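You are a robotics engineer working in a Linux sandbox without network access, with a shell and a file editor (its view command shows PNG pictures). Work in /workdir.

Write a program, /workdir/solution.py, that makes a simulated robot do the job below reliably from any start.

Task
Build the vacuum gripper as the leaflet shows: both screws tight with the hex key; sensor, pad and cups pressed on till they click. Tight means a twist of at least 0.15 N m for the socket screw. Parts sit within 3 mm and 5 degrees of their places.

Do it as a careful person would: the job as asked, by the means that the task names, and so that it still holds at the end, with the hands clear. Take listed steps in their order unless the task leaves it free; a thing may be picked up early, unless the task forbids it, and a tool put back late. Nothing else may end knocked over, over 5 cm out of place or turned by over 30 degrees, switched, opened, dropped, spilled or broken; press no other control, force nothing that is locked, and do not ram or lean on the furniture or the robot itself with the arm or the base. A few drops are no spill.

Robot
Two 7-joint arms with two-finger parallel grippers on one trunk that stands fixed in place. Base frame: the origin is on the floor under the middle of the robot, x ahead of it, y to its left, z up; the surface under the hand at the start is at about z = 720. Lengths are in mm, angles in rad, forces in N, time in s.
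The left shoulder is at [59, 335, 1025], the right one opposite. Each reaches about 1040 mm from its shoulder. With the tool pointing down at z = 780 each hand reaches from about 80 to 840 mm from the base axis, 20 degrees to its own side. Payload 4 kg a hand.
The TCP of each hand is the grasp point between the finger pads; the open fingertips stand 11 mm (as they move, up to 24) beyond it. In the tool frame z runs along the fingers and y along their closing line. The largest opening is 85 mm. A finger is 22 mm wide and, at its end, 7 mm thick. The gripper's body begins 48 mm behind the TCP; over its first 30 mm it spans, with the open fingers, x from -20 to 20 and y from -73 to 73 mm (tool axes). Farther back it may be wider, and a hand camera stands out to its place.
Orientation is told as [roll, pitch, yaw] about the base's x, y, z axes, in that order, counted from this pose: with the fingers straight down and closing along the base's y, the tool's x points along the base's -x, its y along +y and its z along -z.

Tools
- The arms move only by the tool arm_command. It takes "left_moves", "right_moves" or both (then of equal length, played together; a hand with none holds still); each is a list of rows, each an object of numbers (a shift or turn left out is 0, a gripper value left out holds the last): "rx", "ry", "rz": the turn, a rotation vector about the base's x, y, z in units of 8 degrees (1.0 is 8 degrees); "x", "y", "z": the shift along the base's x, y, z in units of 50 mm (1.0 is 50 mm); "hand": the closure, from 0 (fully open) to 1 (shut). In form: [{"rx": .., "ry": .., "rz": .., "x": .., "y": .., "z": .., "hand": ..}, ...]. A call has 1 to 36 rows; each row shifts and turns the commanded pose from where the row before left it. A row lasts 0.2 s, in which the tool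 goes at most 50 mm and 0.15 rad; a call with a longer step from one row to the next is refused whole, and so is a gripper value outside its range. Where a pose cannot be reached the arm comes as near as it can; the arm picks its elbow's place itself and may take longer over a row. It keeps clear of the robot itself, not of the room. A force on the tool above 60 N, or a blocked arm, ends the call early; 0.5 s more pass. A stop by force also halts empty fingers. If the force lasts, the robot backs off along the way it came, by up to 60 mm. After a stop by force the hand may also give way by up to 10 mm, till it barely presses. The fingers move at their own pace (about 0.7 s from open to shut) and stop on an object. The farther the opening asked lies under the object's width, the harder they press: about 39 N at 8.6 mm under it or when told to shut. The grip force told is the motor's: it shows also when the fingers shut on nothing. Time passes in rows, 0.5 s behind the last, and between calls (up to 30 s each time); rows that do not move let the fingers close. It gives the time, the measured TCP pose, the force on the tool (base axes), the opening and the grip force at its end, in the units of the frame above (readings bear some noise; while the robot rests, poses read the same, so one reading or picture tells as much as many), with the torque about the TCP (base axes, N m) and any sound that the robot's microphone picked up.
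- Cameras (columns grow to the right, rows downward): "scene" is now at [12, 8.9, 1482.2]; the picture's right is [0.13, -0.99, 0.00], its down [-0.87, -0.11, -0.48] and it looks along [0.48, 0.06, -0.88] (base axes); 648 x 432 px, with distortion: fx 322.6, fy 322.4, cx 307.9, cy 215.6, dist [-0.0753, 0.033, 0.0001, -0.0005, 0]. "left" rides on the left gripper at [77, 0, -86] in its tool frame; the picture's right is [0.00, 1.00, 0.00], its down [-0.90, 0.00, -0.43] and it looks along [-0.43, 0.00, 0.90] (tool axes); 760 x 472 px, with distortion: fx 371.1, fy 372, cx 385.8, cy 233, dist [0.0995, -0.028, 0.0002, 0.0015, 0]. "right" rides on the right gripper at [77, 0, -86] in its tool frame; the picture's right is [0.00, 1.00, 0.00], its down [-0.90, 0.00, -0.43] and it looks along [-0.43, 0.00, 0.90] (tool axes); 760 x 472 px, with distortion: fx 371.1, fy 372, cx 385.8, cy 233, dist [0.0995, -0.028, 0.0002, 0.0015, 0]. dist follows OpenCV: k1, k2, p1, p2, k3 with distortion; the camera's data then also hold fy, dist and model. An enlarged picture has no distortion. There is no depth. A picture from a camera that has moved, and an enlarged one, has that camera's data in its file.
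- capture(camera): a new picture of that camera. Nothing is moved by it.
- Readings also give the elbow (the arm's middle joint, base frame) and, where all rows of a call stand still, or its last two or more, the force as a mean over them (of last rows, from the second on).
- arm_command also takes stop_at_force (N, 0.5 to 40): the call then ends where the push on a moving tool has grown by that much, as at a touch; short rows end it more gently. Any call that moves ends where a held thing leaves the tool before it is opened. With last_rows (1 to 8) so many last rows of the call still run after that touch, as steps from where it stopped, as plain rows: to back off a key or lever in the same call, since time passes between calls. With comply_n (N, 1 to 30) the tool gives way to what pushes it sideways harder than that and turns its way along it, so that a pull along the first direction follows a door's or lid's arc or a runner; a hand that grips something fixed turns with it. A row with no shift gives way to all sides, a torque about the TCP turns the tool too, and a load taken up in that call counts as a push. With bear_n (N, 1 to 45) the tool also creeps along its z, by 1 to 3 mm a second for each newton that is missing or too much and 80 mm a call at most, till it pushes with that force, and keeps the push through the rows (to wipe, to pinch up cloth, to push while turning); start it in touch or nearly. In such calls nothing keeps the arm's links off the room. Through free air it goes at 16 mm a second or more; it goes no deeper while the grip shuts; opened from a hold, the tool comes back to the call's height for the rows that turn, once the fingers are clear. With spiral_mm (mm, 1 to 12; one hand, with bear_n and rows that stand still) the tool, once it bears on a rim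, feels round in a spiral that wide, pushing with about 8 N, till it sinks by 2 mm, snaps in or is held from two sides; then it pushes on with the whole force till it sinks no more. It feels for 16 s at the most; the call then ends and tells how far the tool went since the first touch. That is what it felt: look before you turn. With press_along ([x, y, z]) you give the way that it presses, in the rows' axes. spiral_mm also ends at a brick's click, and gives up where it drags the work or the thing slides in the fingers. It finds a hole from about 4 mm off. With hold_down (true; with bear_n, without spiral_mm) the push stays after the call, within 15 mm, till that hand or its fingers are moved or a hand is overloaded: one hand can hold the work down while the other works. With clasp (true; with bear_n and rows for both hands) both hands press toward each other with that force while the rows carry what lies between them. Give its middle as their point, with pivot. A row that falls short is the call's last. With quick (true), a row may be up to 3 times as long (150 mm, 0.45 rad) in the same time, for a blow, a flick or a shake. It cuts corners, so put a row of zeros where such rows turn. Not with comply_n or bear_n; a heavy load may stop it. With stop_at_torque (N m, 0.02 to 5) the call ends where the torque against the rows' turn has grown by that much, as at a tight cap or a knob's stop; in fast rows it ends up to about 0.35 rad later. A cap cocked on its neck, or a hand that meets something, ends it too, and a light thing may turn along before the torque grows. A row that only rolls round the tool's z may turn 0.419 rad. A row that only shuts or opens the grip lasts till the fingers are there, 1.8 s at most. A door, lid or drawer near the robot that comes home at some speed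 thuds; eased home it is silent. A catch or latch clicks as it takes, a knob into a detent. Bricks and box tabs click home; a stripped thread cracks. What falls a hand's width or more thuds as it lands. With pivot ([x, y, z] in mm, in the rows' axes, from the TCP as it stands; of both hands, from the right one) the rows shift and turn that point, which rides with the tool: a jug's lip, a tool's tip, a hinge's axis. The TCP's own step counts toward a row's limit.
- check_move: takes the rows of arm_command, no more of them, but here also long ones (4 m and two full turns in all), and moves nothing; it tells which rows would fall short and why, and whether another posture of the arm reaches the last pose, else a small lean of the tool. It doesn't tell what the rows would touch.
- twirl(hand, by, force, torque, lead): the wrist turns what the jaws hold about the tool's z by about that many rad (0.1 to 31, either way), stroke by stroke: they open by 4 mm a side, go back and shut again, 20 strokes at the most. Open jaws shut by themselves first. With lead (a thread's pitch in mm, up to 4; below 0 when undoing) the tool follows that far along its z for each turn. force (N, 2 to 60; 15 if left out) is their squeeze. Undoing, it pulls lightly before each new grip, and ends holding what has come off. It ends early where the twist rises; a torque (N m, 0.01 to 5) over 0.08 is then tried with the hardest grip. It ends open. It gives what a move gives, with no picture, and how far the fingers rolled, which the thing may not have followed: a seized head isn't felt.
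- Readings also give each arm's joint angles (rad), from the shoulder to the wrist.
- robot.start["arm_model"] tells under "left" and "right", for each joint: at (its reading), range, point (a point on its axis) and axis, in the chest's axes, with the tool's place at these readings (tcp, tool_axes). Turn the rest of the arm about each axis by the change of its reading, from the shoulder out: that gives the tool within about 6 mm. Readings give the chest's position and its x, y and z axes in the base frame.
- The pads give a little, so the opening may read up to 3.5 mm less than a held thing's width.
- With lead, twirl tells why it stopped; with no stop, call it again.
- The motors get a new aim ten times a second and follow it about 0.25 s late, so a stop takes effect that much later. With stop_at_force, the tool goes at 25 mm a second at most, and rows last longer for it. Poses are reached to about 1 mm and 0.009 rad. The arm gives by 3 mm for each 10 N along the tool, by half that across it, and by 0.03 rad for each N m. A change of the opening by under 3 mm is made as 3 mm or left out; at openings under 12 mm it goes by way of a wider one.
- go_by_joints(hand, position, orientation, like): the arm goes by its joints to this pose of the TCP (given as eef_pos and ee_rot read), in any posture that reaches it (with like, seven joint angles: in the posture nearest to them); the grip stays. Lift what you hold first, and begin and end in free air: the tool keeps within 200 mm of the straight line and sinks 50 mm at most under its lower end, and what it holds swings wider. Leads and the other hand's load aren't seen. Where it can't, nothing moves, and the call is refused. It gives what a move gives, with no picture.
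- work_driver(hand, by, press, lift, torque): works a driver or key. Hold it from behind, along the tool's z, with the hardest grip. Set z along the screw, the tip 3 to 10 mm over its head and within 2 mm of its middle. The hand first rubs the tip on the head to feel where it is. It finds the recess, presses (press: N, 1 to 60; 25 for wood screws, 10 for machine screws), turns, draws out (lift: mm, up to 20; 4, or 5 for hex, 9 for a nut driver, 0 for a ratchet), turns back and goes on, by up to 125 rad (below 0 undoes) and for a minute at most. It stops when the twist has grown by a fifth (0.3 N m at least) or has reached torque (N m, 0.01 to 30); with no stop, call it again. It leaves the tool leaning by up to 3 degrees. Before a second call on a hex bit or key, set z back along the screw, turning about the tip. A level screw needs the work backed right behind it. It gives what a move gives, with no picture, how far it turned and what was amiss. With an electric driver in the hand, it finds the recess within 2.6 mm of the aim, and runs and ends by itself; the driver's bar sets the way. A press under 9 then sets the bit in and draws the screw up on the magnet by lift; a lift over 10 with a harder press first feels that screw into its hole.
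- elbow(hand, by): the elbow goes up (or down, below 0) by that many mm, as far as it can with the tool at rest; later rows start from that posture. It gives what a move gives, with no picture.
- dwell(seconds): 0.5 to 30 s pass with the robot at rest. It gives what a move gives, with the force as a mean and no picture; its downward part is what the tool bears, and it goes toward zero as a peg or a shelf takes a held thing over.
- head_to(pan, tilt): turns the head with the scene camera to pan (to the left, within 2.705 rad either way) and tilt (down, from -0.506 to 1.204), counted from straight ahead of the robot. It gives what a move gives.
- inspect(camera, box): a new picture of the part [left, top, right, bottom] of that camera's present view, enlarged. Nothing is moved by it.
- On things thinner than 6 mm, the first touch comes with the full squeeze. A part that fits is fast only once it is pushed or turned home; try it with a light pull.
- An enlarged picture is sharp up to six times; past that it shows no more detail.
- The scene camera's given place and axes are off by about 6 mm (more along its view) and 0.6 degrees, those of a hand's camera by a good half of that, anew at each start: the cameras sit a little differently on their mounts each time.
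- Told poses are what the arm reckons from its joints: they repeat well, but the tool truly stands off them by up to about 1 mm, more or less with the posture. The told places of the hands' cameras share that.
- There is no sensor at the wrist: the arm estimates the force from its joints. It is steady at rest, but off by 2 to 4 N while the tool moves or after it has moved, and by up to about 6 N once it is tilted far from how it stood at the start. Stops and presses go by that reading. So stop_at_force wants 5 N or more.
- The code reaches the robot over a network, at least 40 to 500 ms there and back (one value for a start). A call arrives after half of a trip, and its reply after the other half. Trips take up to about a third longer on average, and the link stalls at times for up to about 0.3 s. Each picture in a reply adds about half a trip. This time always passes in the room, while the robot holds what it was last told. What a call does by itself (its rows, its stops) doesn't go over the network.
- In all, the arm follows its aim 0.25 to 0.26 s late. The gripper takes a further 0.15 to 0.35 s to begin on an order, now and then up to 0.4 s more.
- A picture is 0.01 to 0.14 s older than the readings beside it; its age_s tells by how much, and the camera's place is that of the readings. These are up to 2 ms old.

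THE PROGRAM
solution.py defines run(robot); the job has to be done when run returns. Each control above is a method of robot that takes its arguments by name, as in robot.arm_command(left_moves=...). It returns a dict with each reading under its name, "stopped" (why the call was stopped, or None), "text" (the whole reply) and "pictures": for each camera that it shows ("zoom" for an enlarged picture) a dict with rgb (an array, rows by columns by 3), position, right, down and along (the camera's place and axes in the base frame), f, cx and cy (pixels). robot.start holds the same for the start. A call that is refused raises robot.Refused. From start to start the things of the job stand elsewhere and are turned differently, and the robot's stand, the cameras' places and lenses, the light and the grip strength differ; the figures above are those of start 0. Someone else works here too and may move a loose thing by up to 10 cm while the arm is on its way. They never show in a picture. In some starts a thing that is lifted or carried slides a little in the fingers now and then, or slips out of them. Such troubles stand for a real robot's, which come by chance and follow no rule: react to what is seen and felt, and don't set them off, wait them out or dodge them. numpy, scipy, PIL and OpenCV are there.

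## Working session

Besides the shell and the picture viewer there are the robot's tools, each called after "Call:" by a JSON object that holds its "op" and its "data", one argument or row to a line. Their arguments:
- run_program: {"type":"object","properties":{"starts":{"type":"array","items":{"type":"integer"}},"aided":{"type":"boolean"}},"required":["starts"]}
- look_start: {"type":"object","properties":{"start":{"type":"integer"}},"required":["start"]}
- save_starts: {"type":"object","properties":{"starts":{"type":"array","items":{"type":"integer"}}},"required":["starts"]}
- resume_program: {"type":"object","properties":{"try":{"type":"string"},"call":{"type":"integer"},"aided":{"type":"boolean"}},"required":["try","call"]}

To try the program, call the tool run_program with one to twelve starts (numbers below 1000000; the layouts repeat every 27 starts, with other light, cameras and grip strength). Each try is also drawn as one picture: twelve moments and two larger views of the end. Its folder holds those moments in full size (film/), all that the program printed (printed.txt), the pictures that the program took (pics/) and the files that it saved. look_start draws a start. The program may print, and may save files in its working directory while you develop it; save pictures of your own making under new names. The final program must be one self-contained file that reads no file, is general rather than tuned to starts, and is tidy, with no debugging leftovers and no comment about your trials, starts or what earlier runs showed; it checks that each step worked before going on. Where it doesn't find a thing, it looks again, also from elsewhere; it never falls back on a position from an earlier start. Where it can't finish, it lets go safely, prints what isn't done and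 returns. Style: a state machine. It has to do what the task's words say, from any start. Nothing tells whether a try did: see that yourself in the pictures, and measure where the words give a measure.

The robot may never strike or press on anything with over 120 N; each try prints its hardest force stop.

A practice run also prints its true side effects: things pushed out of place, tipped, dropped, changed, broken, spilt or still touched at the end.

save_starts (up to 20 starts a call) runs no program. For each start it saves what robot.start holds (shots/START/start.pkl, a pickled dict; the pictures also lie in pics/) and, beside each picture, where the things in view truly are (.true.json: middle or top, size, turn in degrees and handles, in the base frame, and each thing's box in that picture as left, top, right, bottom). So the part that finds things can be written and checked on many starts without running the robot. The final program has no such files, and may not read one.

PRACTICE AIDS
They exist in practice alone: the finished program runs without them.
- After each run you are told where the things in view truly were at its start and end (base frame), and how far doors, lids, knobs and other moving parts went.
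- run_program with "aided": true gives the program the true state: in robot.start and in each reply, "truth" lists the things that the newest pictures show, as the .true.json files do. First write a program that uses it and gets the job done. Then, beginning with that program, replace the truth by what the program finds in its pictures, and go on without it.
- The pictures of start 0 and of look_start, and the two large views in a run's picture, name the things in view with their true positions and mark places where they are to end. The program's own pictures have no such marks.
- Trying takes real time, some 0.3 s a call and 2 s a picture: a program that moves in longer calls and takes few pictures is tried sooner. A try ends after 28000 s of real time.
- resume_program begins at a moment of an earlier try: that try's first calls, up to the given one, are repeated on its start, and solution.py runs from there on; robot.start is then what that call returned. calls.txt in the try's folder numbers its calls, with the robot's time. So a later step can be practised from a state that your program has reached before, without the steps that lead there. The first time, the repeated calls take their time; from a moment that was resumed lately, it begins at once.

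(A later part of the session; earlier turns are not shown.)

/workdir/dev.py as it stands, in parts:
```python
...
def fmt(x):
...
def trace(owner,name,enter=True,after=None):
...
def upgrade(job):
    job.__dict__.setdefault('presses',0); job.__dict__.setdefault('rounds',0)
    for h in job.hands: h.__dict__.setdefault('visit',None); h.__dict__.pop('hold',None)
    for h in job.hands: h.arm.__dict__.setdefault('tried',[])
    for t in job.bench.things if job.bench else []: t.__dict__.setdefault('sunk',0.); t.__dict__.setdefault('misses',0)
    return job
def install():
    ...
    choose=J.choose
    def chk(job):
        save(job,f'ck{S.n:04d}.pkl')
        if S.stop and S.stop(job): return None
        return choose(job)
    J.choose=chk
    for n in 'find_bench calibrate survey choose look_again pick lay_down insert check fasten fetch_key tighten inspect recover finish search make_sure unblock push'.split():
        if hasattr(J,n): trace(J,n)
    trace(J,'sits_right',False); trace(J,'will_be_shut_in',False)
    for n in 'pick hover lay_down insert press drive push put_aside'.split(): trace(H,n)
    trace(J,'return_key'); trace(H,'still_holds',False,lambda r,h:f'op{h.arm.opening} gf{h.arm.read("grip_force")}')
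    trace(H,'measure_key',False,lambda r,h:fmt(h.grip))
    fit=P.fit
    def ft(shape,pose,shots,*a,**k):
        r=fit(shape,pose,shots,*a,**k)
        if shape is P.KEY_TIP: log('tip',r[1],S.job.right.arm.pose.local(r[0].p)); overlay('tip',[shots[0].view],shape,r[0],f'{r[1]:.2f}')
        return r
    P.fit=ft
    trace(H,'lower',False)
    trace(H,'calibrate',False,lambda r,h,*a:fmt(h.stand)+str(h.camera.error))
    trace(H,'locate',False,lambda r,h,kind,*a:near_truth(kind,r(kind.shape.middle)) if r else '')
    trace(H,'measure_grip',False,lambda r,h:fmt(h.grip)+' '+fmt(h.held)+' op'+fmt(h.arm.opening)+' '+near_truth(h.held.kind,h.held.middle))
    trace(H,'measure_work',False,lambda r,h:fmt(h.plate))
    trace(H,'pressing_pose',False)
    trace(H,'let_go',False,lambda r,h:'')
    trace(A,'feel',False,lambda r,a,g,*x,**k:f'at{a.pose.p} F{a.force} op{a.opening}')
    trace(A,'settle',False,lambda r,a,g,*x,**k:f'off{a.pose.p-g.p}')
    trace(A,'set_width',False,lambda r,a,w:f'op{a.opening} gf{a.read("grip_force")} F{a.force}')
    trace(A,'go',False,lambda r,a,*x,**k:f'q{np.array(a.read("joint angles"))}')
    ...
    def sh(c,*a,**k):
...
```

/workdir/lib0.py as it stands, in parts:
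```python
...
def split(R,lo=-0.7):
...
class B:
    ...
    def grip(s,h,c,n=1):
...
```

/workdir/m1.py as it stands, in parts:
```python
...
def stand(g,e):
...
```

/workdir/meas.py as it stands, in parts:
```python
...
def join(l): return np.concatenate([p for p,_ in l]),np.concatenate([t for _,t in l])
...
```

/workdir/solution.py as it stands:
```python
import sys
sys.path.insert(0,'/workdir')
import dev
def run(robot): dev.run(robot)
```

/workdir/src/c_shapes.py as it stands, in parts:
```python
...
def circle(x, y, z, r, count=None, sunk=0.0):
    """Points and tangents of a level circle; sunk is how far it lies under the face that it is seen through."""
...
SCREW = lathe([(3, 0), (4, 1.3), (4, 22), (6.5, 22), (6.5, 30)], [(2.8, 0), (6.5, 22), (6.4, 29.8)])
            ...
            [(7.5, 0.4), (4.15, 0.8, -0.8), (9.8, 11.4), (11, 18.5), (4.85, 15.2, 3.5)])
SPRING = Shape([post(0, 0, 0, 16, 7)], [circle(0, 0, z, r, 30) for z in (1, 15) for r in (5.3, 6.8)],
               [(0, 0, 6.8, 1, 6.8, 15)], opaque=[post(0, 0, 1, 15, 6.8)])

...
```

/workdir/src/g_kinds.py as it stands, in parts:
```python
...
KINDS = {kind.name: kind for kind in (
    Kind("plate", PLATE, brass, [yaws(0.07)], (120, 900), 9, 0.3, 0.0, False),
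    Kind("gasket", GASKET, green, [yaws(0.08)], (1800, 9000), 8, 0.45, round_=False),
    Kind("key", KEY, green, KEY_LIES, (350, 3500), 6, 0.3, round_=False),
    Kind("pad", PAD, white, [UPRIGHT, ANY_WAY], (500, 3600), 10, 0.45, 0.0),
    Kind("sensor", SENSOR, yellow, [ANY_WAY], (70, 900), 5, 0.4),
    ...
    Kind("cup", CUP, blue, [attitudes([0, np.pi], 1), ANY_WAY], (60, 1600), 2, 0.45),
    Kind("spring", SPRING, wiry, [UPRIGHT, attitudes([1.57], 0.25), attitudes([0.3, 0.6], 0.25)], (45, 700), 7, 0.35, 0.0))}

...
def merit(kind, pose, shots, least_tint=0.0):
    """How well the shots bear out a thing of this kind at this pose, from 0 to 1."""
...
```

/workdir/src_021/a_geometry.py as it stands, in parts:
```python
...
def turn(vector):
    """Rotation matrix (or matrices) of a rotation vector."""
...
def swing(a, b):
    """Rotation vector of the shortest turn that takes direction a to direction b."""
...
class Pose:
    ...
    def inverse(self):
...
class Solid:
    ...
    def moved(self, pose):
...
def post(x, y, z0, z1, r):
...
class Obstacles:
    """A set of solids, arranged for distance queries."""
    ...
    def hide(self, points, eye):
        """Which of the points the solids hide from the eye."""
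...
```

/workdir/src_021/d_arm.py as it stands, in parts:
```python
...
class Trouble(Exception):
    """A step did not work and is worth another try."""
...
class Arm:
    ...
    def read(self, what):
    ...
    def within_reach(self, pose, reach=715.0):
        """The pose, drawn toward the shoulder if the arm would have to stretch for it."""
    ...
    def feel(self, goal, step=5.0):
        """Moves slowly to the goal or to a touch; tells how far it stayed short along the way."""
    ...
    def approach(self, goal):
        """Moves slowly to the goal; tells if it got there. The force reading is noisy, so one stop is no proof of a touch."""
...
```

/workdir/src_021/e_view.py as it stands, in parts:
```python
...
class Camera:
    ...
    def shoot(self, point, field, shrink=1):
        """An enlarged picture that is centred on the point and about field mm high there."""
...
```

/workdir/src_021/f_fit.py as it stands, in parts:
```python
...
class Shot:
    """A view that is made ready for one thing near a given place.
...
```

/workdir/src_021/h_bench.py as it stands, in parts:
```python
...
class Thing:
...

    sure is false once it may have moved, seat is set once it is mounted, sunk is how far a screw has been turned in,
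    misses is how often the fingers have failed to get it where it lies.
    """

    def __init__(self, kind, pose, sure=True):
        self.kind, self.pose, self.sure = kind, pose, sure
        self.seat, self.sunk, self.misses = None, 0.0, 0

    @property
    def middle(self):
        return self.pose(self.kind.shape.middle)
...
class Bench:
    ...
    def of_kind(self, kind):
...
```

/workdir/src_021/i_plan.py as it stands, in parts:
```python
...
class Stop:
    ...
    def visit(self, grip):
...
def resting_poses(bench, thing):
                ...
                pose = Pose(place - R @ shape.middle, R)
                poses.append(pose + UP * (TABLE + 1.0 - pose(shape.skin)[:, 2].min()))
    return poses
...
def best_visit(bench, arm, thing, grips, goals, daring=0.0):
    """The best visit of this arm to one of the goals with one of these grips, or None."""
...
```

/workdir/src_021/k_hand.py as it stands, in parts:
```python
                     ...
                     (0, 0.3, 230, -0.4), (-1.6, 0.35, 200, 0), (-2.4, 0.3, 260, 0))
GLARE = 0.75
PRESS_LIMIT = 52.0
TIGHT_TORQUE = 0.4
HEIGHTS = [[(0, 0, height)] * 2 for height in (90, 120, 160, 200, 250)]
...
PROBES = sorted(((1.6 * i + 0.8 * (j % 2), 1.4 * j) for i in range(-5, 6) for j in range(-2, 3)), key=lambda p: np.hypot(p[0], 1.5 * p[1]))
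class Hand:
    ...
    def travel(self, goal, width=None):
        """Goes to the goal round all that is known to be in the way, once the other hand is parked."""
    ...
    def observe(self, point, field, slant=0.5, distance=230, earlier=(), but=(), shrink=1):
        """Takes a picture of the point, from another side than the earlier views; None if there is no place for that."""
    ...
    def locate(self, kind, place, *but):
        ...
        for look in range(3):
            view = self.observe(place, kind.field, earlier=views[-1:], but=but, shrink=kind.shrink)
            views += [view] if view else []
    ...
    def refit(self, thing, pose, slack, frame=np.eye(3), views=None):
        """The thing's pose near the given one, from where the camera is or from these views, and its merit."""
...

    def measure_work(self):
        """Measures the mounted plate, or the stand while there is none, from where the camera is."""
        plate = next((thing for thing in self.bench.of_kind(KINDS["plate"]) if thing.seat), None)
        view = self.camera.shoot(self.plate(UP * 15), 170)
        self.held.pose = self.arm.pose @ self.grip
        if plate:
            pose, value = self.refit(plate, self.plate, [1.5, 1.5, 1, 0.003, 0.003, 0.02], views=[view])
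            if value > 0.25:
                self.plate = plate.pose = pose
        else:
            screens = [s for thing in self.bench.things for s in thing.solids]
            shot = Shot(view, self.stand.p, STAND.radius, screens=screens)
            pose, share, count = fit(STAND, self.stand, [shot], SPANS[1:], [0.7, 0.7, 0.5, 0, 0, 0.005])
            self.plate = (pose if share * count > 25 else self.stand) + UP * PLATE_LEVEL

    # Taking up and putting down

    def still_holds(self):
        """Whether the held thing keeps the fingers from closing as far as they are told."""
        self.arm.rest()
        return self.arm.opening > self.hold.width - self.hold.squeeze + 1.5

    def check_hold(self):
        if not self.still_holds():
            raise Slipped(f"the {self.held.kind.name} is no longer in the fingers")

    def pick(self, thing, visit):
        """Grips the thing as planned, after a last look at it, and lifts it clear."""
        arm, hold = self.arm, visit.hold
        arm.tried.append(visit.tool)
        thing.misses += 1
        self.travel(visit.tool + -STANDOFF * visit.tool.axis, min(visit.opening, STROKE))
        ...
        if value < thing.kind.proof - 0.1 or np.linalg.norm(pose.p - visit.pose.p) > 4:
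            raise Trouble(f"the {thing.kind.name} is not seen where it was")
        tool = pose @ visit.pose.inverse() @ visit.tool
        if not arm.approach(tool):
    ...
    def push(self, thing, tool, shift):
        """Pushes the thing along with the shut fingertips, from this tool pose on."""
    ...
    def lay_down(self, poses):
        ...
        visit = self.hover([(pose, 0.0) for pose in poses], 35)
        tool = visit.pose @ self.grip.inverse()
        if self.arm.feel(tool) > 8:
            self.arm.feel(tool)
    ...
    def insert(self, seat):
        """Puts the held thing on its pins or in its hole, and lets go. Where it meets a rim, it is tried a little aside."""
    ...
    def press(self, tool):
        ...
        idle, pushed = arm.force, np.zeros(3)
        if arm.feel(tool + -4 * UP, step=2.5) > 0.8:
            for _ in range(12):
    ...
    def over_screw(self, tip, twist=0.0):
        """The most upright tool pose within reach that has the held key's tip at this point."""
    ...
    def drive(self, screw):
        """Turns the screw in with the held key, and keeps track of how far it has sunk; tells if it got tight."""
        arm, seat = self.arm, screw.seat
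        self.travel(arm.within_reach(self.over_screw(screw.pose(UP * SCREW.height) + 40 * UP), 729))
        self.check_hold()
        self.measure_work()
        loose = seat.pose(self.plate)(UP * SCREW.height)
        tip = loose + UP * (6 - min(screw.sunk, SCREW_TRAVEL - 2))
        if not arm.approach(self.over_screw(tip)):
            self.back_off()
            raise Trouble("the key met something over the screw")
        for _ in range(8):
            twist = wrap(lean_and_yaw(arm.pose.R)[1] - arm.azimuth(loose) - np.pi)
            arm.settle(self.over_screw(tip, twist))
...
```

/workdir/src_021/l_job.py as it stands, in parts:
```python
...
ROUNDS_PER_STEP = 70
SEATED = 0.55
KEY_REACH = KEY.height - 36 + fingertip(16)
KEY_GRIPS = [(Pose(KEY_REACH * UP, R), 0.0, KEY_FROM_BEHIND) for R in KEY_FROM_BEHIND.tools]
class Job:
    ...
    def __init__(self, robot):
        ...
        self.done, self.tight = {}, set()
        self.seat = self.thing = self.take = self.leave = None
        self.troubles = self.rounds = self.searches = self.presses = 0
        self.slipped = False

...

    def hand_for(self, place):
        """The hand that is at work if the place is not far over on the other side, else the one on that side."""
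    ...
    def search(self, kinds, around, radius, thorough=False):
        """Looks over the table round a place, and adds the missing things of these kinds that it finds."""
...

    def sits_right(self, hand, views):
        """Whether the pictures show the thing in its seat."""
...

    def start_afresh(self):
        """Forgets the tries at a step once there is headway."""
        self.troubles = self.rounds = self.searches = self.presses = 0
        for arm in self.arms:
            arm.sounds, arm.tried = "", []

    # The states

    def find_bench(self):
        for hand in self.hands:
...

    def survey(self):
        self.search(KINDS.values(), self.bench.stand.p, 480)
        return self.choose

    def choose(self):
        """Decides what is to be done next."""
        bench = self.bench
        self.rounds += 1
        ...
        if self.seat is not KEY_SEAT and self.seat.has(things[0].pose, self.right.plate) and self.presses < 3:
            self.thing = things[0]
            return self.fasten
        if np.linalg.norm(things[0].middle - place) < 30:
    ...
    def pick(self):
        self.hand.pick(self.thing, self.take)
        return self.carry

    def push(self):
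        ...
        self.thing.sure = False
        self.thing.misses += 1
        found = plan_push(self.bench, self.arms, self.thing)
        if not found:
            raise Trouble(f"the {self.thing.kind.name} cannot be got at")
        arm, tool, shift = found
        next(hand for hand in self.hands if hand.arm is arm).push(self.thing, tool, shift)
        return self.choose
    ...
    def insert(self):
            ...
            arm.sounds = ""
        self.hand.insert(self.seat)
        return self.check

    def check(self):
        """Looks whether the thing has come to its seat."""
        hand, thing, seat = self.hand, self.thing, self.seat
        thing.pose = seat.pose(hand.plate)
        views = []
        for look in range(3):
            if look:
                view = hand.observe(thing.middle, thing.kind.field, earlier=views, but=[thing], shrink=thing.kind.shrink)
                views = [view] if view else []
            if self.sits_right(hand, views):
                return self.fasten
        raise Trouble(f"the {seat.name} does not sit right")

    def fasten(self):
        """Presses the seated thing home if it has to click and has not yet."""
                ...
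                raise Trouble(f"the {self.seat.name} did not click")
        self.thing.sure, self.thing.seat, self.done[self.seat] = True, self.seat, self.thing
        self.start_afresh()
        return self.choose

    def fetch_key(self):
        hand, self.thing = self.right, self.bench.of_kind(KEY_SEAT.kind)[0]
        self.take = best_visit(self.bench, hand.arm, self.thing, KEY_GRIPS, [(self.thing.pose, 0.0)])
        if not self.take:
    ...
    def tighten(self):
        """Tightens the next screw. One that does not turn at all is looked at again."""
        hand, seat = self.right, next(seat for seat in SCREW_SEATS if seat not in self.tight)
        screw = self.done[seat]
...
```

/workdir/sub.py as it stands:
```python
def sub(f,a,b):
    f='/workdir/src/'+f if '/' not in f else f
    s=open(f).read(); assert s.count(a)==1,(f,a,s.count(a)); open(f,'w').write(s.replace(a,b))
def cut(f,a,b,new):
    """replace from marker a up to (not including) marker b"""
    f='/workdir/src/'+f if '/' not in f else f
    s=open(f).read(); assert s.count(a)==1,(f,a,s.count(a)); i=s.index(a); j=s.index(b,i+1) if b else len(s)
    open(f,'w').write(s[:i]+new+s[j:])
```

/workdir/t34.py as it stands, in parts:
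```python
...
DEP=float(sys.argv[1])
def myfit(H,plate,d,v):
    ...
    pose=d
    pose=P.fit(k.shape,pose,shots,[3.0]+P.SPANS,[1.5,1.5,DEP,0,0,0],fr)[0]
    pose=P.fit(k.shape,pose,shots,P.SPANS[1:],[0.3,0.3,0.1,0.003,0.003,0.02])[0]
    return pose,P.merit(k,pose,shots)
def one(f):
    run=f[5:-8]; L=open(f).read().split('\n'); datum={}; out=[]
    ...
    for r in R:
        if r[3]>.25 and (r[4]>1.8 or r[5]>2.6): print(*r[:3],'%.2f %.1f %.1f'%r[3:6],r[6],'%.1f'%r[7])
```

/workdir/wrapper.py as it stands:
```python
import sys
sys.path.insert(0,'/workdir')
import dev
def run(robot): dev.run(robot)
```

```bash
cd /workdir && python3 - <<'EOF'
from sub import *
cut('k_hand.py','    def measure_work(self):','    # Taking up and putting down','''    def measure_work(self):
        """Measures the mounted plate, or the stand while there is none, from where the camera is."""
        plate = next((thing for thing in self.bench.of_kind(KINDS["plate"]) if thing.seat), None)
        view = self.camera.shoot(self.plate(UP * 15), 170)
        self.held.pose = self.arm.pose @ self.grip
        if plate:
            # One picture tells little about the distance, so that is left as the stand has it.
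            sight = turn(swing(UP, view.pose.p - self.plate.p))
            pose, _ = self.refit(plate, self.stand + UP * PLATE_LEVEL, [1.5, 1.5, 0.3, 0, 0, 0], sight, [view])
            pose, value = self.refit(plate, pose, [0.3, 0.3, 0.1, 0.003, 0.003, 0.02], views=[view])
            if value > 0.25:
                self.plate = plate.pose = pose
        else:
            screens = [s for thing in self.bench.things for s in thing.solids]
            shot = Shot(view, self.stand.p, STAND.radius, screens=screens)
            pose, share, count = fit(STAND, self.stand, [shot], SPANS[1:], [0.7, 0.7, 0.5, 0, 0, 0.005])
            self.plate = (pose if share * count > 25 else self.stand) + UP * PLATE_LEVEL

    def measure_screw(self, screw):
        """Looks at a screw in its hole and at the held key's tip over it, in one picture; gives the screw's top."""
        key = self.held.pose = self.arm.pose @ self.grip
        seated = screw.seat.pose(self.stand + UP * PLATE_LEVEL) + -min(screw.sunk, SCREW_TRAVEL) * UP
        view = self.camera.shoot((seated(UP * SCREW.height) + key.p) / 2, 75, 2)
        shot = Shot(view, key.p, KEY_TIP.radius, screens=[HANDLE.moved(key)])
        tip, share, _ = fit(KEY_TIP, key, [shot], SPANS, [2, 2, 0, 0, 0, 0])
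        if share > 0.8:
            self.grip = self.arm.pose.inverse() @ tip
        pose, value = self.refit(screw, seated, [2, 2, 0, 0, 0, 0], views=[view])
        return (pose if value > SEATED else seated)(UP * SCREW.height)

''')
sub('./t34.py',"""    pose=d
    pose=P.fit(k.shape,pose,shots,[3.0]+P.SPANS,[1.5,1.5,DEP,0,0,0],fr)[0]
    pose=P.fit(k.shape,pose,shots,P.SPANS[1:],[0.3,0.3,0.1,0.003,0.003,0.02])[0]
    return pose,P.merit(k,pose,shots)""","""    pose,_=H.refit(plate,H.stand+P.UP*P.PLATE_LEVEL,[1.5,1.5,.3,0,0,0],fr,[v])
    return H.refit(plate,pose,[.3,.3,.1,.003,.003,.02],views=[v])""")
sub('./t34.py',"(r[4]>1.8 or r[5]>2.6)","r[5]>2.0")
EOF
python3 t34.py 0.3; grep -h "work_driver" -A1 runs/021_start27/log.txt | cut -c1-330 | head -40
```

```text
0 0.15 21 off datum [0.7 0.8 2.1 2.2] off nominal [0.6 1.  1.9 2.4]
0.15 0.25 25 off datum [0.7 1.3 1.9 2.2] off nominal [0.8 1.  1.8 2.2]
0.25 0.35 46 off datum [0.7 1.8 2.1 2.2] off nominal [0.8 1.7 2.  2.2]
0.35 0.45 57 off datum [0.8 1.5 2.2 2.5] off nominal [0.8 1.4 1.7 2.1]
0.45 0.55 45 off datum [0.6 0.8 1.  2.2] off nominal [0.8 0.9 1.4 1.8]
0.55 1 65 off datum [0.8 1.1 1.7 2.3] off nominal [1.  1.5 2.1 2.2]
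021_start12 1031 R 0.36 2.5 2.1 [-0.7  0.  -1.7] -0.3
021_start14 620 L 0.34 2.2 2.0 [ 0.4 -1.7  0.4] 0.3
021_start14 667 L 0.31 2.0 2.2 [ 0.1 -1.7  0.3] 0.4
021_start14 801 L 0.58 2.2 2.1 [ 0.5 -1.7  0.4] 0.3
021_start27 430 R 0.63 2.3 2.1 [ 1.2  1.6 -0.2] -0.1
021_start27 447 R 0.64 0.2 2.1 [ 1.2  1.7 -0.1] -0.1
021_start27 463 R 0.65 0.2 2.2 [ 1.3  1.7 -0.2] -0.1
021_start27 520 R 0.67 0.2 2.1 [ 1.2  1.6 -0.1] -0.1
021_start27 1124 R 0.27 2.1 2.1 [-1.1  1.6 -0. ] -0.1
 408  772.4        . work_driver {'hand': 'right', 'by': 90, 'press': 10, 'lift': 5, 'torque': 0.4} turned: 10.542 [664.2 -30.3 884.4] F [-0.3 -0.5  0. ]
 408  772.4        . ['turned: 10.542']
--
 412  830.6        . work_driver {'hand': 'right', 'by': 90, 'press': 10, 'lift': 5, 'torque': 0.4} turned: 3.159 [665.2 -31.1 884. ] F [ 0.   0.2 -1.4]
 412  830.6        . ['turned: 3.159']
--
 416  896.0        . work_driver {'hand': 'right', 'by': 90, 'press': 10, 'lift': 5, 'torque': 0.4} turned: 13.666 [664.9 -29.  881.4] F [-0.1 -1.1 -1.3]
 416  896.0        . ['turned: 13.666']
--
 418  955.1        . work_driver {'hand': 'right', 'by': 90, 'press': 10, 'lift': 5, 'torque': 0.4} turned: 10.978|stopped: the twist has grown [665.4 -29.9 873.5] F [-0.1  0.2 -0.1]
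 418  955.1        . ['turned: 10.978', 'stopped: the twist has grown']
--
 435 1041.5        . work_driver {'hand': 'right', 'by': 90, 'press': 10, 'lift': 5, 'torque': 0.4} turned: 0.0|stopped: the bit has found no recess [630.  -29.3 885.6] F [ 0.4  0.9 -1.1]
 435 1041.5        . ['turned: 0.0', 'stopped: the bit has found no recess']
--
 452 1130.1        . work_driver {'hand': 'right', 'by': 90, 'press': 10, 'lift': 5, 'torque': 0.4} turned: 0.0|stopped: the bit has found no recess [628.  -30.2 885.4] F [-0.3  0.4 -0.2]
 452 1130.1        . ['turned: 0.0', 'stopped: the bit has found no recess']
--
 468 1217.0        . work_driver {'hand': 'right', 'by': 90, 'press': 10, 'lift': 5, 'torque': 0.4} turned: 0.0|stopped: the bit has found no recess [631.9 -26.4 879. ] F [-1.1  0.8  0. ]
 468 1217.0        . ['turned: 0.0', 'stopped: the bit has found no recess']
--
 522 1367.9        . work_driver {'hand': 'right', 'by': 90, 'press': 10, 'lift': 5, 'torque': 0.4} turned: 0.0|stopped: the bit has found no recess [627.5 -26.9 885.4] F [0.  1.  0.5]
 522 1367.9        . ['turned: 0.0', 'stopped: the bit has found no recess']
--
 539 1455.9        . work_driver {'hand': 'right', 'by': 90, 'press': 10, 'lift': 5, 'torque': 0.4} turned: 0.0|stopped: the bit has found no recess [625.2 -27.4 885.2] F [-0.6  0.4  0. ]
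 539 1455.9        . ['turned: 0.0', 'stopped: the bit has found no recess']
--
 556 1544.5        . work_driver {'hand': 'right', 'by': 90, 'press': 10, 'lift': 5, 'torque': 0.4} turned: 1.396|stopped: the bit has found no recess [626.1 -30.9 885.2] F [-0.6  0.4 -0.4]
 556 1544.5        . ['turned: 1.396', 'stopped: the bit has found no recess']
--
 609 1695.7        . work_driver {'hand': 'right', 'by': 90, 'press': 10, 'lift': 5, 'torque': 0.4} turned: 0.0|stopped: the bit has found no recess [627.3 -25.9 884.7] F [0.5 0.6 0. ]
 609 1695.7        . ['turned: 0.0', 'stopped: the bit has found no recess']
--
 624 1782.2        . work_driver {'hand': 'right', 'by': 90, 'press': 10, 'lift': 5, 'torque': 0.4} turned: 0.0|stopped: the bit has found no recess [626.3 -28.8 884.3] F [-0.2  0.2  0.2]
 624 1782.2        . ['turned: 0.0', 'stopped: the bit has found no recess']
--
 641 1862.9        . work_driver {'hand': 'right', 'by': 90, 'press': 10, 'lift': 5, 'torque': 0.4} turned: 7.697 [623.  -31.1 882.4] F [ 0.5 -0.7 -0.5]
 641 1862.9        . ['turned: 7.697']
--
 645 1914.1        . work_driver {'hand': 'right', 'by': 90, 'press': 10, 'lift': 5, 'torque': 0.4} turned: 8.744 [624.  -30.7 880.5] F [ 0.3  0.2 -1.5]
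```

```bash
cd /workdir && grep -h PRINT runs/021_*/log.txt runs/018_*/log.txt | sed 's/.*PRINT//; s/ at (.*)//' | sort | uniq -c | sort -rn; python3 - <<'EOF'
import glob,re,collections,numpy as np
D=collections.defaultdict(list)
for f in sorted(glob.glob('runs/021_*/log.txt')):
    L=open(f).read().split('\n')
    for i,l in enumerate(L):
        if 'sits_right' in l:
            m=re.search(r'refit (\w+) ([\d.]+)',L[i-1]); D[m[1]].append((float(m[2]),'True' in l,f[9:-8],l.split()[0]))
for k,v in D.items():
    v.sort(); print(k,len(v),'median',v[len(v)//2][0],' '.join(f'{a}{"+" if b else "-"}({c[5:]}:{d})' for a,b,c,d in v[:14]))
EOF
grep -n "does not sit right" runs/021_*/log.txt | grep PRINT
```

```text
     27  choose: no grip is found for the screw
     20  The gripper is built.
     16  pick: the left arm did not get to its goal (None)
     15  recover: the sensor cannot be put there as it lies in the fingers
     12  insert: the fingers have closed further on the part
      8  tighten: the key has slid in the fingers
      7  return_key: the fingers have closed further on the part
      6  lay_down: the fingers have closed further on the part
      5  check: the screw does not sit right
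      4  tighten: the fingers have closed further on the part
      4  pick: the key is not seen where it was
      4  pick: the fingers have closed further on the part
      4  pick: something is in the way of the fingers at the cup
      4  insert: the cup does not go into its place
      3  tighten: the screw does not get tight
      3  pick: the spring is not seen where it was
      3  pick: the screw is not seen where it was
      2  pick: the spring is not where it was
      2  pick: the screw is not where it was
      2  pick: the cup is not where it was
      2  insert: there is no free way
      1  tighten: the key met something over the screw
      1  tighten: the key is no longer in the fingers
      1  return_key: the key does not go into its place
      1  recover: the fingers have closed further on the part
      1  pick: the key is not where it was
      1  pick: the fingers did not get the spring
      1  pick: the fingers did not get the screw
      1  pick: the fingers did not get the collar
      1  pick: the cup is not seen where it was
      1  no plate is found
      1  look_again: there is no place to look from
      1  fasten: the cup did not click
      1  check: the cup does not sit right
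      1  Not done: sensor
      1  Not done: screw
      1  Not done: plate, screw
      1  Not done: cup
gasket 12 median 0.86 0.77+(31:263) 0.81+(12:266) 0.81+(42:271) 0.84+(27:271) 0.84+(35:257) 0.86+(13:263) 0.86+(14:246) 0.87+(39:261) 0.89+(16:276) 0.9+(15:262) 0.94+(18:273) 0.95+(4:280)
plate 11 median 0.73 0.62+(16:300) 0.67+(27:315) 0.68+(42:314) 0.7+(12:287) 0.71+(18:294) 0.73+(35:277) 0.74+(14:284) 0.74+(15:308) 0.74+(4:326) 0.77+(13:308) 0.79+(39:342)
screw 26 median 0.74 0.21-(39:389) 0.32-(39:383) 0.34-(15:393) 0.44-(39:386) 0.68+(15:396) 0.72+(12:330) 0.72+(13:346) 0.72+(13:495) 0.72+(15:355) 0.72+(27:337) 0.72+(39:461) 0.72+(42:643) 0.74+(16:386) 0.74+(27:388)
sensor 11 median 0.85 0.82+(39:587) 0.83+(12:556) 0.83+(16:699) 0.84+(18:610) 0.84+(42:789) 0.85+(15:524) 0.85+(35:448) 0.86+(27:699) 0.87+(13:666) 0.89+(14:545) 0.97+(4:519)
pad 11 median 0.89 0.67+(15:563) 0.68+(12:599) 0.7+(35:498) 0.88+(39:636) 0.88+(4:561) 0.89+(14:589) 0.93+(27:744) 0.93+(42:840) 0.94+(13:717) 0.94+(16:738) 0.94+(18:657)
spring 44 median 0.84 0.74+(35:550) 0.75+(35:592) 0.76+(13:975) 0.76+(16:821) 0.76+(18:707) 0.77+(12:754) 0.77+(15:654) 0.77+(27:784) 0.78+(12:645) 0.78+(4:637) 0.78+(4:694) 0.79+(14:676) 0.79+(16:865) 0.79+(39:718)
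collar 44 median 0.97 0.91+(16:886) 0.94+(35:702) 0.94+(4:736) 0.94+(4:777) 0.94+(42:1034) 0.94+(42:990) 0.95+(12:847) 0.95+(14:720) 0.95+(16:937) 0.95+(18:841) 0.95+(27:872) 0.96+(12:802) 0.96+(15:696) 0.96+(27:914)
cup 47 median 0.88 0.13-(12:1183) 0.21-(12:1186) 0.34-(12:1180) 0.75+(12:1136) 0.77+(27:1016) 0.81+(27:1142) 0.82+(42:1191) 0.83+(15:826) 0.83+(16:1174) 0.84+(15:925) 0.85+(18:927) 0.85+(39:1266) 0.85+(42:1097) 0.86+(35:722)
runs/021_start12/log.txt:1485:1186 2165.7 PRINT check: the cup at (-50, -50) does not sit right
runs/021_start39/log.txt:518: 389  685.7 PRINT check: the screw at (21, 0) does not sit right
```

```bash
cd /workdir && python3 - <<'EOF'
from sub import *
sub('c_shapes.py','''[circle(0, 0, z, r, 30) for z in (1, 15) for r in (5.3, 6.8)],
               [(0, 0, 6.8, 1, 6.8, 15)], opaque=[post(0, 0, 1, 15, 6.8)])''','''[circle(0, 0, z, r, 30) for z in (0.4, 15.6) for r in (5.3, 6.8)],
               [(0, 0, 6.8, 1, 6.8, 15)], opaque=[post(0, 0, 0.4, 15.6, 6.8)])''')
sub('g_kinds.py','(45, 700), 7, 0.35, 0.0))}','(45, 700), 7, 0.46, 0.0))}')
# survey
cut('l_job.py','    def survey(self):','    def choose(self):','''    def survey(self):
        """Finds the things: the big ones first, since parts of them look like small ones."""
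        for big, thorough in itertools.product((True, False), (False, True, True)):
            self.search([kind for kind in KINDS.values() if kind.big == big], self.bench.stand.p, 480, thorough)
        return self.choose

''')
# hand attribute
cut('l_job.py','''    @property
    def hand(self):''','    def hand_for(self, place):','''    def hand_of(self, arm):
        return self.left if arm is self.left.arm else self.right

''')
sub('l_job.py','self.seat = self.thing = self.take = self.leave = None','self.seat = self.thing = self.hand = self.take = self.leave = None')
sub('l_job.py','self.troubles = self.rounds = self.searches = self.presses = 0\n        self.slipped','self.headway = self.troubles = self.rounds = self.searches = self.presses = 0\n        self.slipped')
sub('l_job.py','''        self.hand.pick(self.thing, self.take)
        return self.carry''','''        self.hand = self.hand_of(self.take.arm)
        self.hand.pick(self.thing, self.take)
        return self.carry''')
sub('l_job.py','next(hand for hand in self.hands if hand.arm is arm).push(self.thing, tool, shift)','self.hand_of(arm).push(self.thing, tool, shift)')
sub('l_job.py','''            self.thing = things[0]
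            return self.fasten''','''            self.thing, self.hand = things[0], self.hand_for(place)
            return self.check''')
sub('l_job.py','''        self.hand.insert(self.seat)
        return self.check''','''        self.hand.insert(self.seat)
        self.thing.pose = self.seat.pose(self.hand.plate)
        return self.check''')
cut('l_job.py','''    def sits_right(self, hand, views):''','    # The states','''    def start_afresh(self):
        """Forgets the tries at a step once the job has got further than ever before."""
        if len(self.done) + len(self.tight) > self.headway:
            self.headway = len(self.done) + len(self.tight)
            self.troubles = self.rounds = self.searches = self.presses = 0
            for arm in self.arms:
                arm.sounds, arm.tried = "", []

''')
cut('l_job.py','''        hand, thing, seat = self.hand, self.thing, self.seat
        thing.pose = seat.pose(hand.plate)''','    def fasten(self):','''        hand, thing, seat = self.hand, self.thing, self.seat
        thing.sure, views = False, []
        for look in range(3):
            if look:
                view = hand.observe(thing.middle, thing.kind.field, earlier=views, but=[thing], shrink=thing.kind.shrink)
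                views = [view] if view else []
            pose, value = hand.refit(thing, thing.pose, [0.8, 0.8, 2, 0.02, 0.02, 0.02], views=views)
            if value > SEATED and seat.has(pose, hand.plate):
                return self.fasten
        raise Trouble(f"the {seat.name} does not sit right")

''')
sub('l_job.py','''        self.thing.sure, self.thing.seat, self.done[self.seat] = True, self.seat, self.thing
''','''        self.thing.sure, self.thing.seat, self.done[self.seat] = True, self.seat, self.thing
        self.thing.pose = self.seat.pose(self.hand.plate)
''')
sub('l_job.py','''        hand, self.thing = self.right, self.bench.of_kind(KEY_SEAT.kind)[0]
        self.take = best_visit(self.bench, hand.arm, self.thing, KEY_GRIPS, [(self.thing.pose, 0.0)])''','''        self.hand, self.thing = self.right, self.bench.of_kind(KEY_SEAT.kind)[0]
        self.take = best_visit(self.bench, self.hand.arm, self.thing, KEY_GRIPS, [(self.thing.pose, 0.0)])''')
sub('l_job.py','''        hand.pick(self.thing, self.take)
        return self.tighten''','''        self.hand.pick(self.thing, self.take)
        return self.tighten''')
sub('l_job.py','hand, seat = self.right, next(seat for seat in SCREW_SEATS if seat not in self.tight)','hand, seat = self.hand, next(seat for seat in SCREW_SEATS if seat not in self.tight)')
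sub('l_job.py','SEATED = 0.55\n','')
sub('k_hand.py','GLARE = 0.75\n','GLARE = 0.75\nSEATED = 0.55\n')
# locate, pick, lay_down, press, drive
sub('k_hand.py','earlier=views[-1:], but=but','earlier=views, but=but')
sub('k_hand.py','''            raise Trouble(f"the {thing.kind.name} is not seen where it was")
''','''            screens, eye = Obstacles(self.bench.screens(thing)), arm.pose(self.camera.mount.p)
            if screens.hide(visit.pose(thing.kind.shape.core), eye).mean() < 0.4:
                raise Trouble(f"the {thing.kind.name} is not seen where it was")
            pose = visit.pose
''')
sub('i_plan.py','TABLE + 1.0 - pose(shape.skin)','TABLE + 0.2 - pose(shape.skin)')
sub('k_hand.py','tool = visit.pose @ self.grip.inverse()\n        if self.arm.feel(tool) > 8','tool = visit.pose @ self.grip.inverse() + 0.8 * UP\n        if self.arm.feel(tool) > 8')
sub('k_hand.py','arm.feel(tool + -4 * UP, step=2.5) > 0.8','arm.feel(tool + -7 * UP, step=2.5) > 0.8')
cut('k_hand.py','''        """Turns the screw in with the held key''','''        if not arm.approach(self.over_screw(tip)):''','''        """Turns the screw in with the held key, and keeps track of how far it has sunk; tells if it got tight.

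        From the third try on, the key is set on a little aside.
        """
        arm = self.arm
        self.travel(arm.within_reach(self.over_screw(screw.pose(UP * SCREW.height) + 40 * UP), 729))
        self.check_hold()
        loose = self.measure_screw(screw) + UP * min(screw.sunk, SCREW_TRAVEL)
        aside = 0.55 * np.array(PROBES[max(screw.drives - 1, 0) % 7])
        tip = loose + (*aside, 6 - min(screw.sunk, SCREW_TRAVEL - 2))
        screw.drives += 1
''')
sub('h_bench.py','''    sure is false once it may have moved, seat is set once it is mounted, sunk is how far a screw has been turned in,
    misses is how often the fingers have failed to get it where it lies.''','''    sure is false once it may have moved, seat is set once it is mounted, misses is how often the fingers have failed
    to get it where it lies. Of a screw, drives is how often the key has been set on it and sunk is how far it went in.''')
sub('h_bench.py','self.seat, self.sunk, self.misses = None, 0.0, 0','self.seat, self.misses, self.drives, self.sunk = None, 0, 0, 0.0')
sub('./dev.py',"t.__dict__.setdefault('misses',0)","t.__dict__.setdefault('misses',0); t.__dict__.setdefault('drives',0)")
sub('./dev.py',"job.__dict__.setdefault('presses',0);","job.__dict__.setdefault('hand',job.right); job.__dict__.setdefault('headway',0); job.__dict__.setdefault('presses',0);")
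sub('./dev.py',"trace(J,'sits_right',False); ","")
sub('./dev.py',"trace(H,'pressing_pose',False)","trace(H,'pressing_pose',False); trace(H,'measure_screw',False,lambda r,h,s:fmt(h.grip))")
EOF
sed -n '/def drive/,/^def onto/p' src/k_hand.py; sed -n '/def recover/,/def finish/p' src/l_job.py
```

```text
    def drive(self, screw):
        """Turns the screw in with the held key, and keeps track of how far it has sunk; tells if it got tight.

        From the third try on, the key is set on a little aside.
        """
        arm = self.arm
        self.travel(arm.within_reach(self.over_screw(screw.pose(UP * SCREW.height) + 40 * UP), 729))
        self.check_hold()
        loose = self.measure_screw(screw) + UP * min(screw.sunk, SCREW_TRAVEL)
        aside = 0.55 * np.array(PROBES[max(screw.drives - 1, 0) % 7])
        tip = loose + (*aside, 6 - min(screw.sunk, SCREW_TRAVEL - 2))
        screw.drives += 1
        if not arm.approach(self.over_screw(tip)):
            self.back_off()
            raise Trouble("the key met something over the screw")
        for _ in range(8):
            twist = wrap(lean_and_yaw(arm.pose.R)[1] - arm.azimuth(loose) - np.pi)
            arm.settle(self.over_screw(tip, twist))
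            stopped = arm.call("work_driver", hand=arm.name, by=90, press=10, lift=5, torque=TIGHT_TORQUE)
            screw.sunk += arm.reply["turned"] * SCREW_PITCH / (2 * np.pi)
            if stopped:
                break
            tip = arm.pose(self.grip.p) + 4.5 * UP
        down = screw.sunk > SCREW_TRAVEL - 1 or arm.pose(self.grip.p)[2] < loose[2] - SCREW_TRAVEL - 2
        self.back_off(35)
        return "twist has" in (stopped or "") and down


def onto_fingers(guess, before, tool, view, shape):
    def recover(self):
        """Frees the hands after a trouble."""
        if not self.bench:
            return self.find_bench
        if not (self.left.stand and self.right.stand):
            return self.calibrate
        hand = self.hand
        if not hand or not hand.held:
            return self.choose
        thing = hand.held
        if not hand.still_holds():
            hand.let_go()
            seat = next(seat for seat in (self.seat, KEY_SEAT, *SEATS) if seat.kind is thing.kind).pose(hand.plate)
            at_seat = np.linalg.norm((thing.pose.p - seat.p)[:2]) < 20
            thing.pose = seat if at_seat else thing.pose + UP * (TABLE + 12 - thing.middle[2])
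        elif hand.hold is KEY_FROM_BEHIND:
            return self.return_key
        elif self.troubles % 4 and self.slipped:
            return self.carry
        else:
            hand.put_aside()
        return self.choose

    def finish(self):
```

```bash
cd /workdir && python3 - <<'EOF'
from sub import *
sub('l_job.py','''        raise Trouble(f"the {seat.name} does not sit right")
''','''        thing.misses += 1
        if thing.misses > 2:
            self.bench.things.remove(thing)
        raise Trouble(f"the {seat.name} does not sit right")
''')
sub('h_bench.py','''misses is how often the fingers have failed
    to get it where it lies. Of a screw, drives is how often the key has been set on it and sunk is how far it went in.''','''misses counts the failures with it where
    it lies. Of a screw, drives is how often the key has been set on it, and sunk is how far that has turned it in.''')
EOF
(timeout 500 python3 -u mock.py 016_start3 260 3 0.12 2>&1 | tail -30) & (timeout 550 python3 t17.py 0 3 5 2>&1 | tail -70 | cut -c1-200); wait
```

```text
0 gasket from [ -57. -191.   16.] [3.1 tilt0 r lean0 tw-0.2 w1 -> r lean0 tw-0.5 z4.5] t0.4
0 plate from [-169.   20.   21.] [4.0 tilt0 r lean0 tw1.0 w1 -> r lean0 tw-1.5 z0.5] t4.5
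0 screw at (21, 0) from [ -66. -358.    5.] [13.3 tilt81 r lean0 tw-1.2 w1 -> r lean0 tw1.0 z-38.2] [8.6 tilt81 r lean45 tw1.0 w1 -> r lean36 tw-0.5 z8.0] t5.1
0 screw at (-21, 0) from [  23. -235.   12.] [10.0 tilt83 l lean47 tw0.7 w1 -> l lean36 tw-2.3 z5.0] t3.0
0 sensor at (0, -53) from [-77. 335.   8.] [8.3 tilt92 l lean47 tw1.1 w1 -> l lean45 tw-1.0 z5.0] t1.2
0 pad from [ 21. 260.  19.] [3.1 tilt0 l lean9 tw0.1 w1 -> l lean9 tw0.0 z1.0] t4.7
0 spring at (50, 50) from [-147.  287.    8.] [3.4 tilt0 r lean18 tw-0.0 w1 -> r lean18 tw0.3 z4.0] t0.5
0 spring at (50, -50) from [-165.  157.    8.] [3.1 tilt0 r lean0 tw0.1 w1 -> r lean0 tw-0.1 z4.0] t0.3
0 spring at (-50, 50) from [ 20. 199.  14.] [3.1 tilt2 l lean2 tw-0.7 w1 -> l lean0 tw0.0 z4.0] t0.3
0 spring at (-50, -50) from [106. -15.   8.] [3.3 tilt0 r lean9 tw0.1 w1 -> r lean9 tw0.1 z4.0] t0.2
0 collar at (50, 50) from [-95. 203.  11.] [4.2 tilt1 r lean8 tw0.7 w1 -> r lean9 tw0.0 z2.0] t1.2
0 collar at (50, -50) from [-49. 154.  11.] [4.2 tilt3 r lean6 tw0.6 w1 -> r lean9 tw-0.1 z2.0] t0.8
0 collar at (-50, 50) from [122.  37.   5.] [4.7 tilt0 r lean18 tw-0.4 w1 -> r lean18 tw-0.1 z2.0] t0.1
0 collar at (-50, -50) from [57. -9.  9.] NO PLAN ways=1 t2.6
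0 cup at (50, 50) from [ 34. 354.   9.] [3.1 tilt0 l lean9 tw0.1 w1 -> l lean9 tw-0.1 z1.0] t0.7
0 cup at (50, -50) from [117. -77.   9.] [3.1 tilt0 r lean9 tw0.0 w1 -> r lean9 tw-0.1 z1.0] t0.0
0: 16 carries 26s
3 gasket from [ -71. -201.   16.] [3.1 tilt0 r lean0 tw-0.1 w1 -> r lean0 tw-0.4 z4.5] t0.4
3 plate from [  27. -144.   30.] [4.0 tilt7 r lean7 tw0.9 w1 -> r lean0 tw-1.5 z0.5] t3.7
3 screw at (21, 0) from [  59. -433.    5.] [11.1 tilt80 r lean10 tw0.1 w1 -> r lean9 tw0.6 z-38.2] [7.9 tilt81 l lean45 tw-1.0 w1 -> l lean36 tw0.7 z8.0] t3.9
3 screw at (-21, 0) from [-106. -291.    6.] [10.5 tilt80 r lean1 tw-1.1 w1 -> r lean0 tw-1.0 z-38.2] [7.0 tilt81 l lean45 tw0.5 w1 -> l lean36 tw0.7 z5.0] t2.6
3 sensor at (0, -53) from [-111.   98.    9.] [11.0 tilt94 r lean5 tw-0.6 w1 -> r lean9 tw1.1 z-37.2] [7.1 tilt90 l lean45 tw-0.5 w1 -> l lean45 tw-0.9 z5.0] t2.0
3 pad from [128. 290.  17.] [5.6 tilt52 l lean2 tw0.2 w1 -> l lean54 tw-1.5 z1.0] t5.1
3 spring at (50, 50) from [-27. 359.   8.] [3.3 tilt0 l lean0 tw-0.0 w1 -> l lean0 tw-0.2 z4.0] t0.5
3 spring at (50, -50) from [-14. 171.  14.] [3.3 tilt0 r lean0 tw1.0 w1 -> r lean0 tw-0.1 z4.0] t0.6
3 spring at (-50, 50) from [-46. 206.  14.] [3.0 tilt0 l lean0 tw0.1 w1 -> l lean0 tw0.1 z4.0] t0.5
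3 spring at (-50, -50) from [-90.  60.   8.] [3.1 tilt0 r lean0 tw-0.6 w1 -> r lean0 tw0.1 z4.0] t0.3
3 collar at (50, 50) from [ -8. 237.  11.] [3.6 tilt0 l lean0 tw0.1 w1 -> l lean0 tw0.0 z2.0] t1.2
3 collar at (50, -50) from [ 46. 110.   9.] [4.4 tilt30 r lean3 tw1.0 w1 -> r lean27 tw1.2 z2.0] t1.2
3 collar at (-50, 50) from [117. 124.   8.] [4.4 tilt24 l lean3 tw0.4 w1 -> l lean27 tw-0.7 z2.0] t0.2
3 collar at (-50, -50) from [-103.  -54.    6.] [3.3 tilt1 l lean1 tw0.1 w1 -> l lean0 tw-0.0 z2.0] t0.2
3 cup at (50, 50) from [-66. 163.  15.] [3.0 tilt0 r lean0 tw0.5 w1 -> r lean0 tw0.0 z1.0] t0.7
3 cup at (50, -50) from [-222.  132.    9.] [3.0 tilt0 r lean0 tw-0.1 w1 -> r lean0 tw-0.1 z1.0] t0.1
3: 19 carries 23s
5 gasket from [ -78. -195.   16.] [3.2 tilt0 r lean0 tw-0.5 w1 -> r lean0 tw-0.6 z4.5] t0.0
5 plate from [  51. -110.   32.] [3.4 tilt2 r lean2 tw0.0 w3 -> r lean0 tw0.4 z0.5] t1.7
5 screw at (21, 0) from [  71. -359.    6.] [10.8 tilt81 r lean9 tw0.2 w1 -> r lean9 tw0.3 z-38.2] [7.7 tilt81 r lean45 tw0.3 w1 -> r lean36 tw-0.6 z8.0] t2.7
5 screw at (-21, 0) from [-165. -215.    5.] [8.1 tilt81 r lean45 tw1.6 w1 -> r lean36 tw-0.7 z8.0] t1.0
5 sensor at (0, -53) from [157. 239.   8.] [8.4 tilt90 l lean36 tw-1.0 w1 -> l lean54 tw2.1 z1.5] t0.9
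5 pad from [-48. 183.  19.] [3.0 tilt0 l lean0 tw-0.0 w1 -> l lean0 tw-0.1 z1.0] t0.1
5 spring at (50, 50) from [-118.  346.    8.] [3.1 tilt0 l lean0 tw0.0 w1 -> l lean0 tw0.1 z4.0] t0.2
5 spring at (50, -50) from [-61.  76.   8.] [3.6 tilt0 l lean0 tw-0.9 w1 -> l lean0 tw-0.0 z4.0] t0.5
5 spring at (-50, 50) from [ 37. 231.  14.] [3.1 tilt0 l lean0 tw-0.5 w1 -> l lean0 tw-0.1 z4.0] t0.1
5 spring at (-50, -50) from [ 74. 388.   8.] [3.1 tilt0 l lean0 tw-0.0 w1 -> l lean0 tw-0.2 z4.0] t0.2
5 collar at (50, 50) from [-270.  113.    5.] [4.2 tilt0 r lean9 tw0.0 w1 -> r lean9 tw0.1 z2.0] t0.1
5 collar at (50, -50) from [ 73. 340.   5.] [3.3 tilt0 l lean0 tw-0.0 w1 -> l lean0 tw-0.0 z2.0] t0.1
5 collar at (-50, 50) from [ 32. 393.   5.] [3.3 tilt0 l lean0 tw0.1 w1 -> l lean0 tw-0.1 z2.0] t0.1
5 collar at (-50, -50) from [-147.  -77.    5.] [3.3 tilt0 l lean0 tw0.1 w1 -> l lean0 tw0.1 z2.0] t0.1
5 cup at (50, 50) from [-135.  242.    9.] [5.9 tilt81 r lean36 tw-1.0 w1 -> r lean45 tw-1.9 z1.0] t0.1
5 cup at (50, -50) from [59. 88.  9.] [3.3 tilt0 l lean9 tw-1.1 w1 -> l lean9 tw-0.0 z1.0] t0.3
5: 17 carries 8s
[79 433s] pick: the screw is not seen where it was
[117 433s] lay_down: the fingers have closed further on the part
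[335 433s] pick: the spring is not seen where it was
[482 433s] pick: the cup is not seen where it was
[496 433s] pick: the fingers did not get the cup
[534 433s] pick: the fingers did not get the cup
[566 433s] The gripper is built.
```

```bash
cd /workdir && cp wrapper.py solution.py && cp -r src src_022 && df -h . | tail -1 && du -sh runs
```

```text
/dev/vda        252G  6.2G   76G   8% /
4.7G	runs
```

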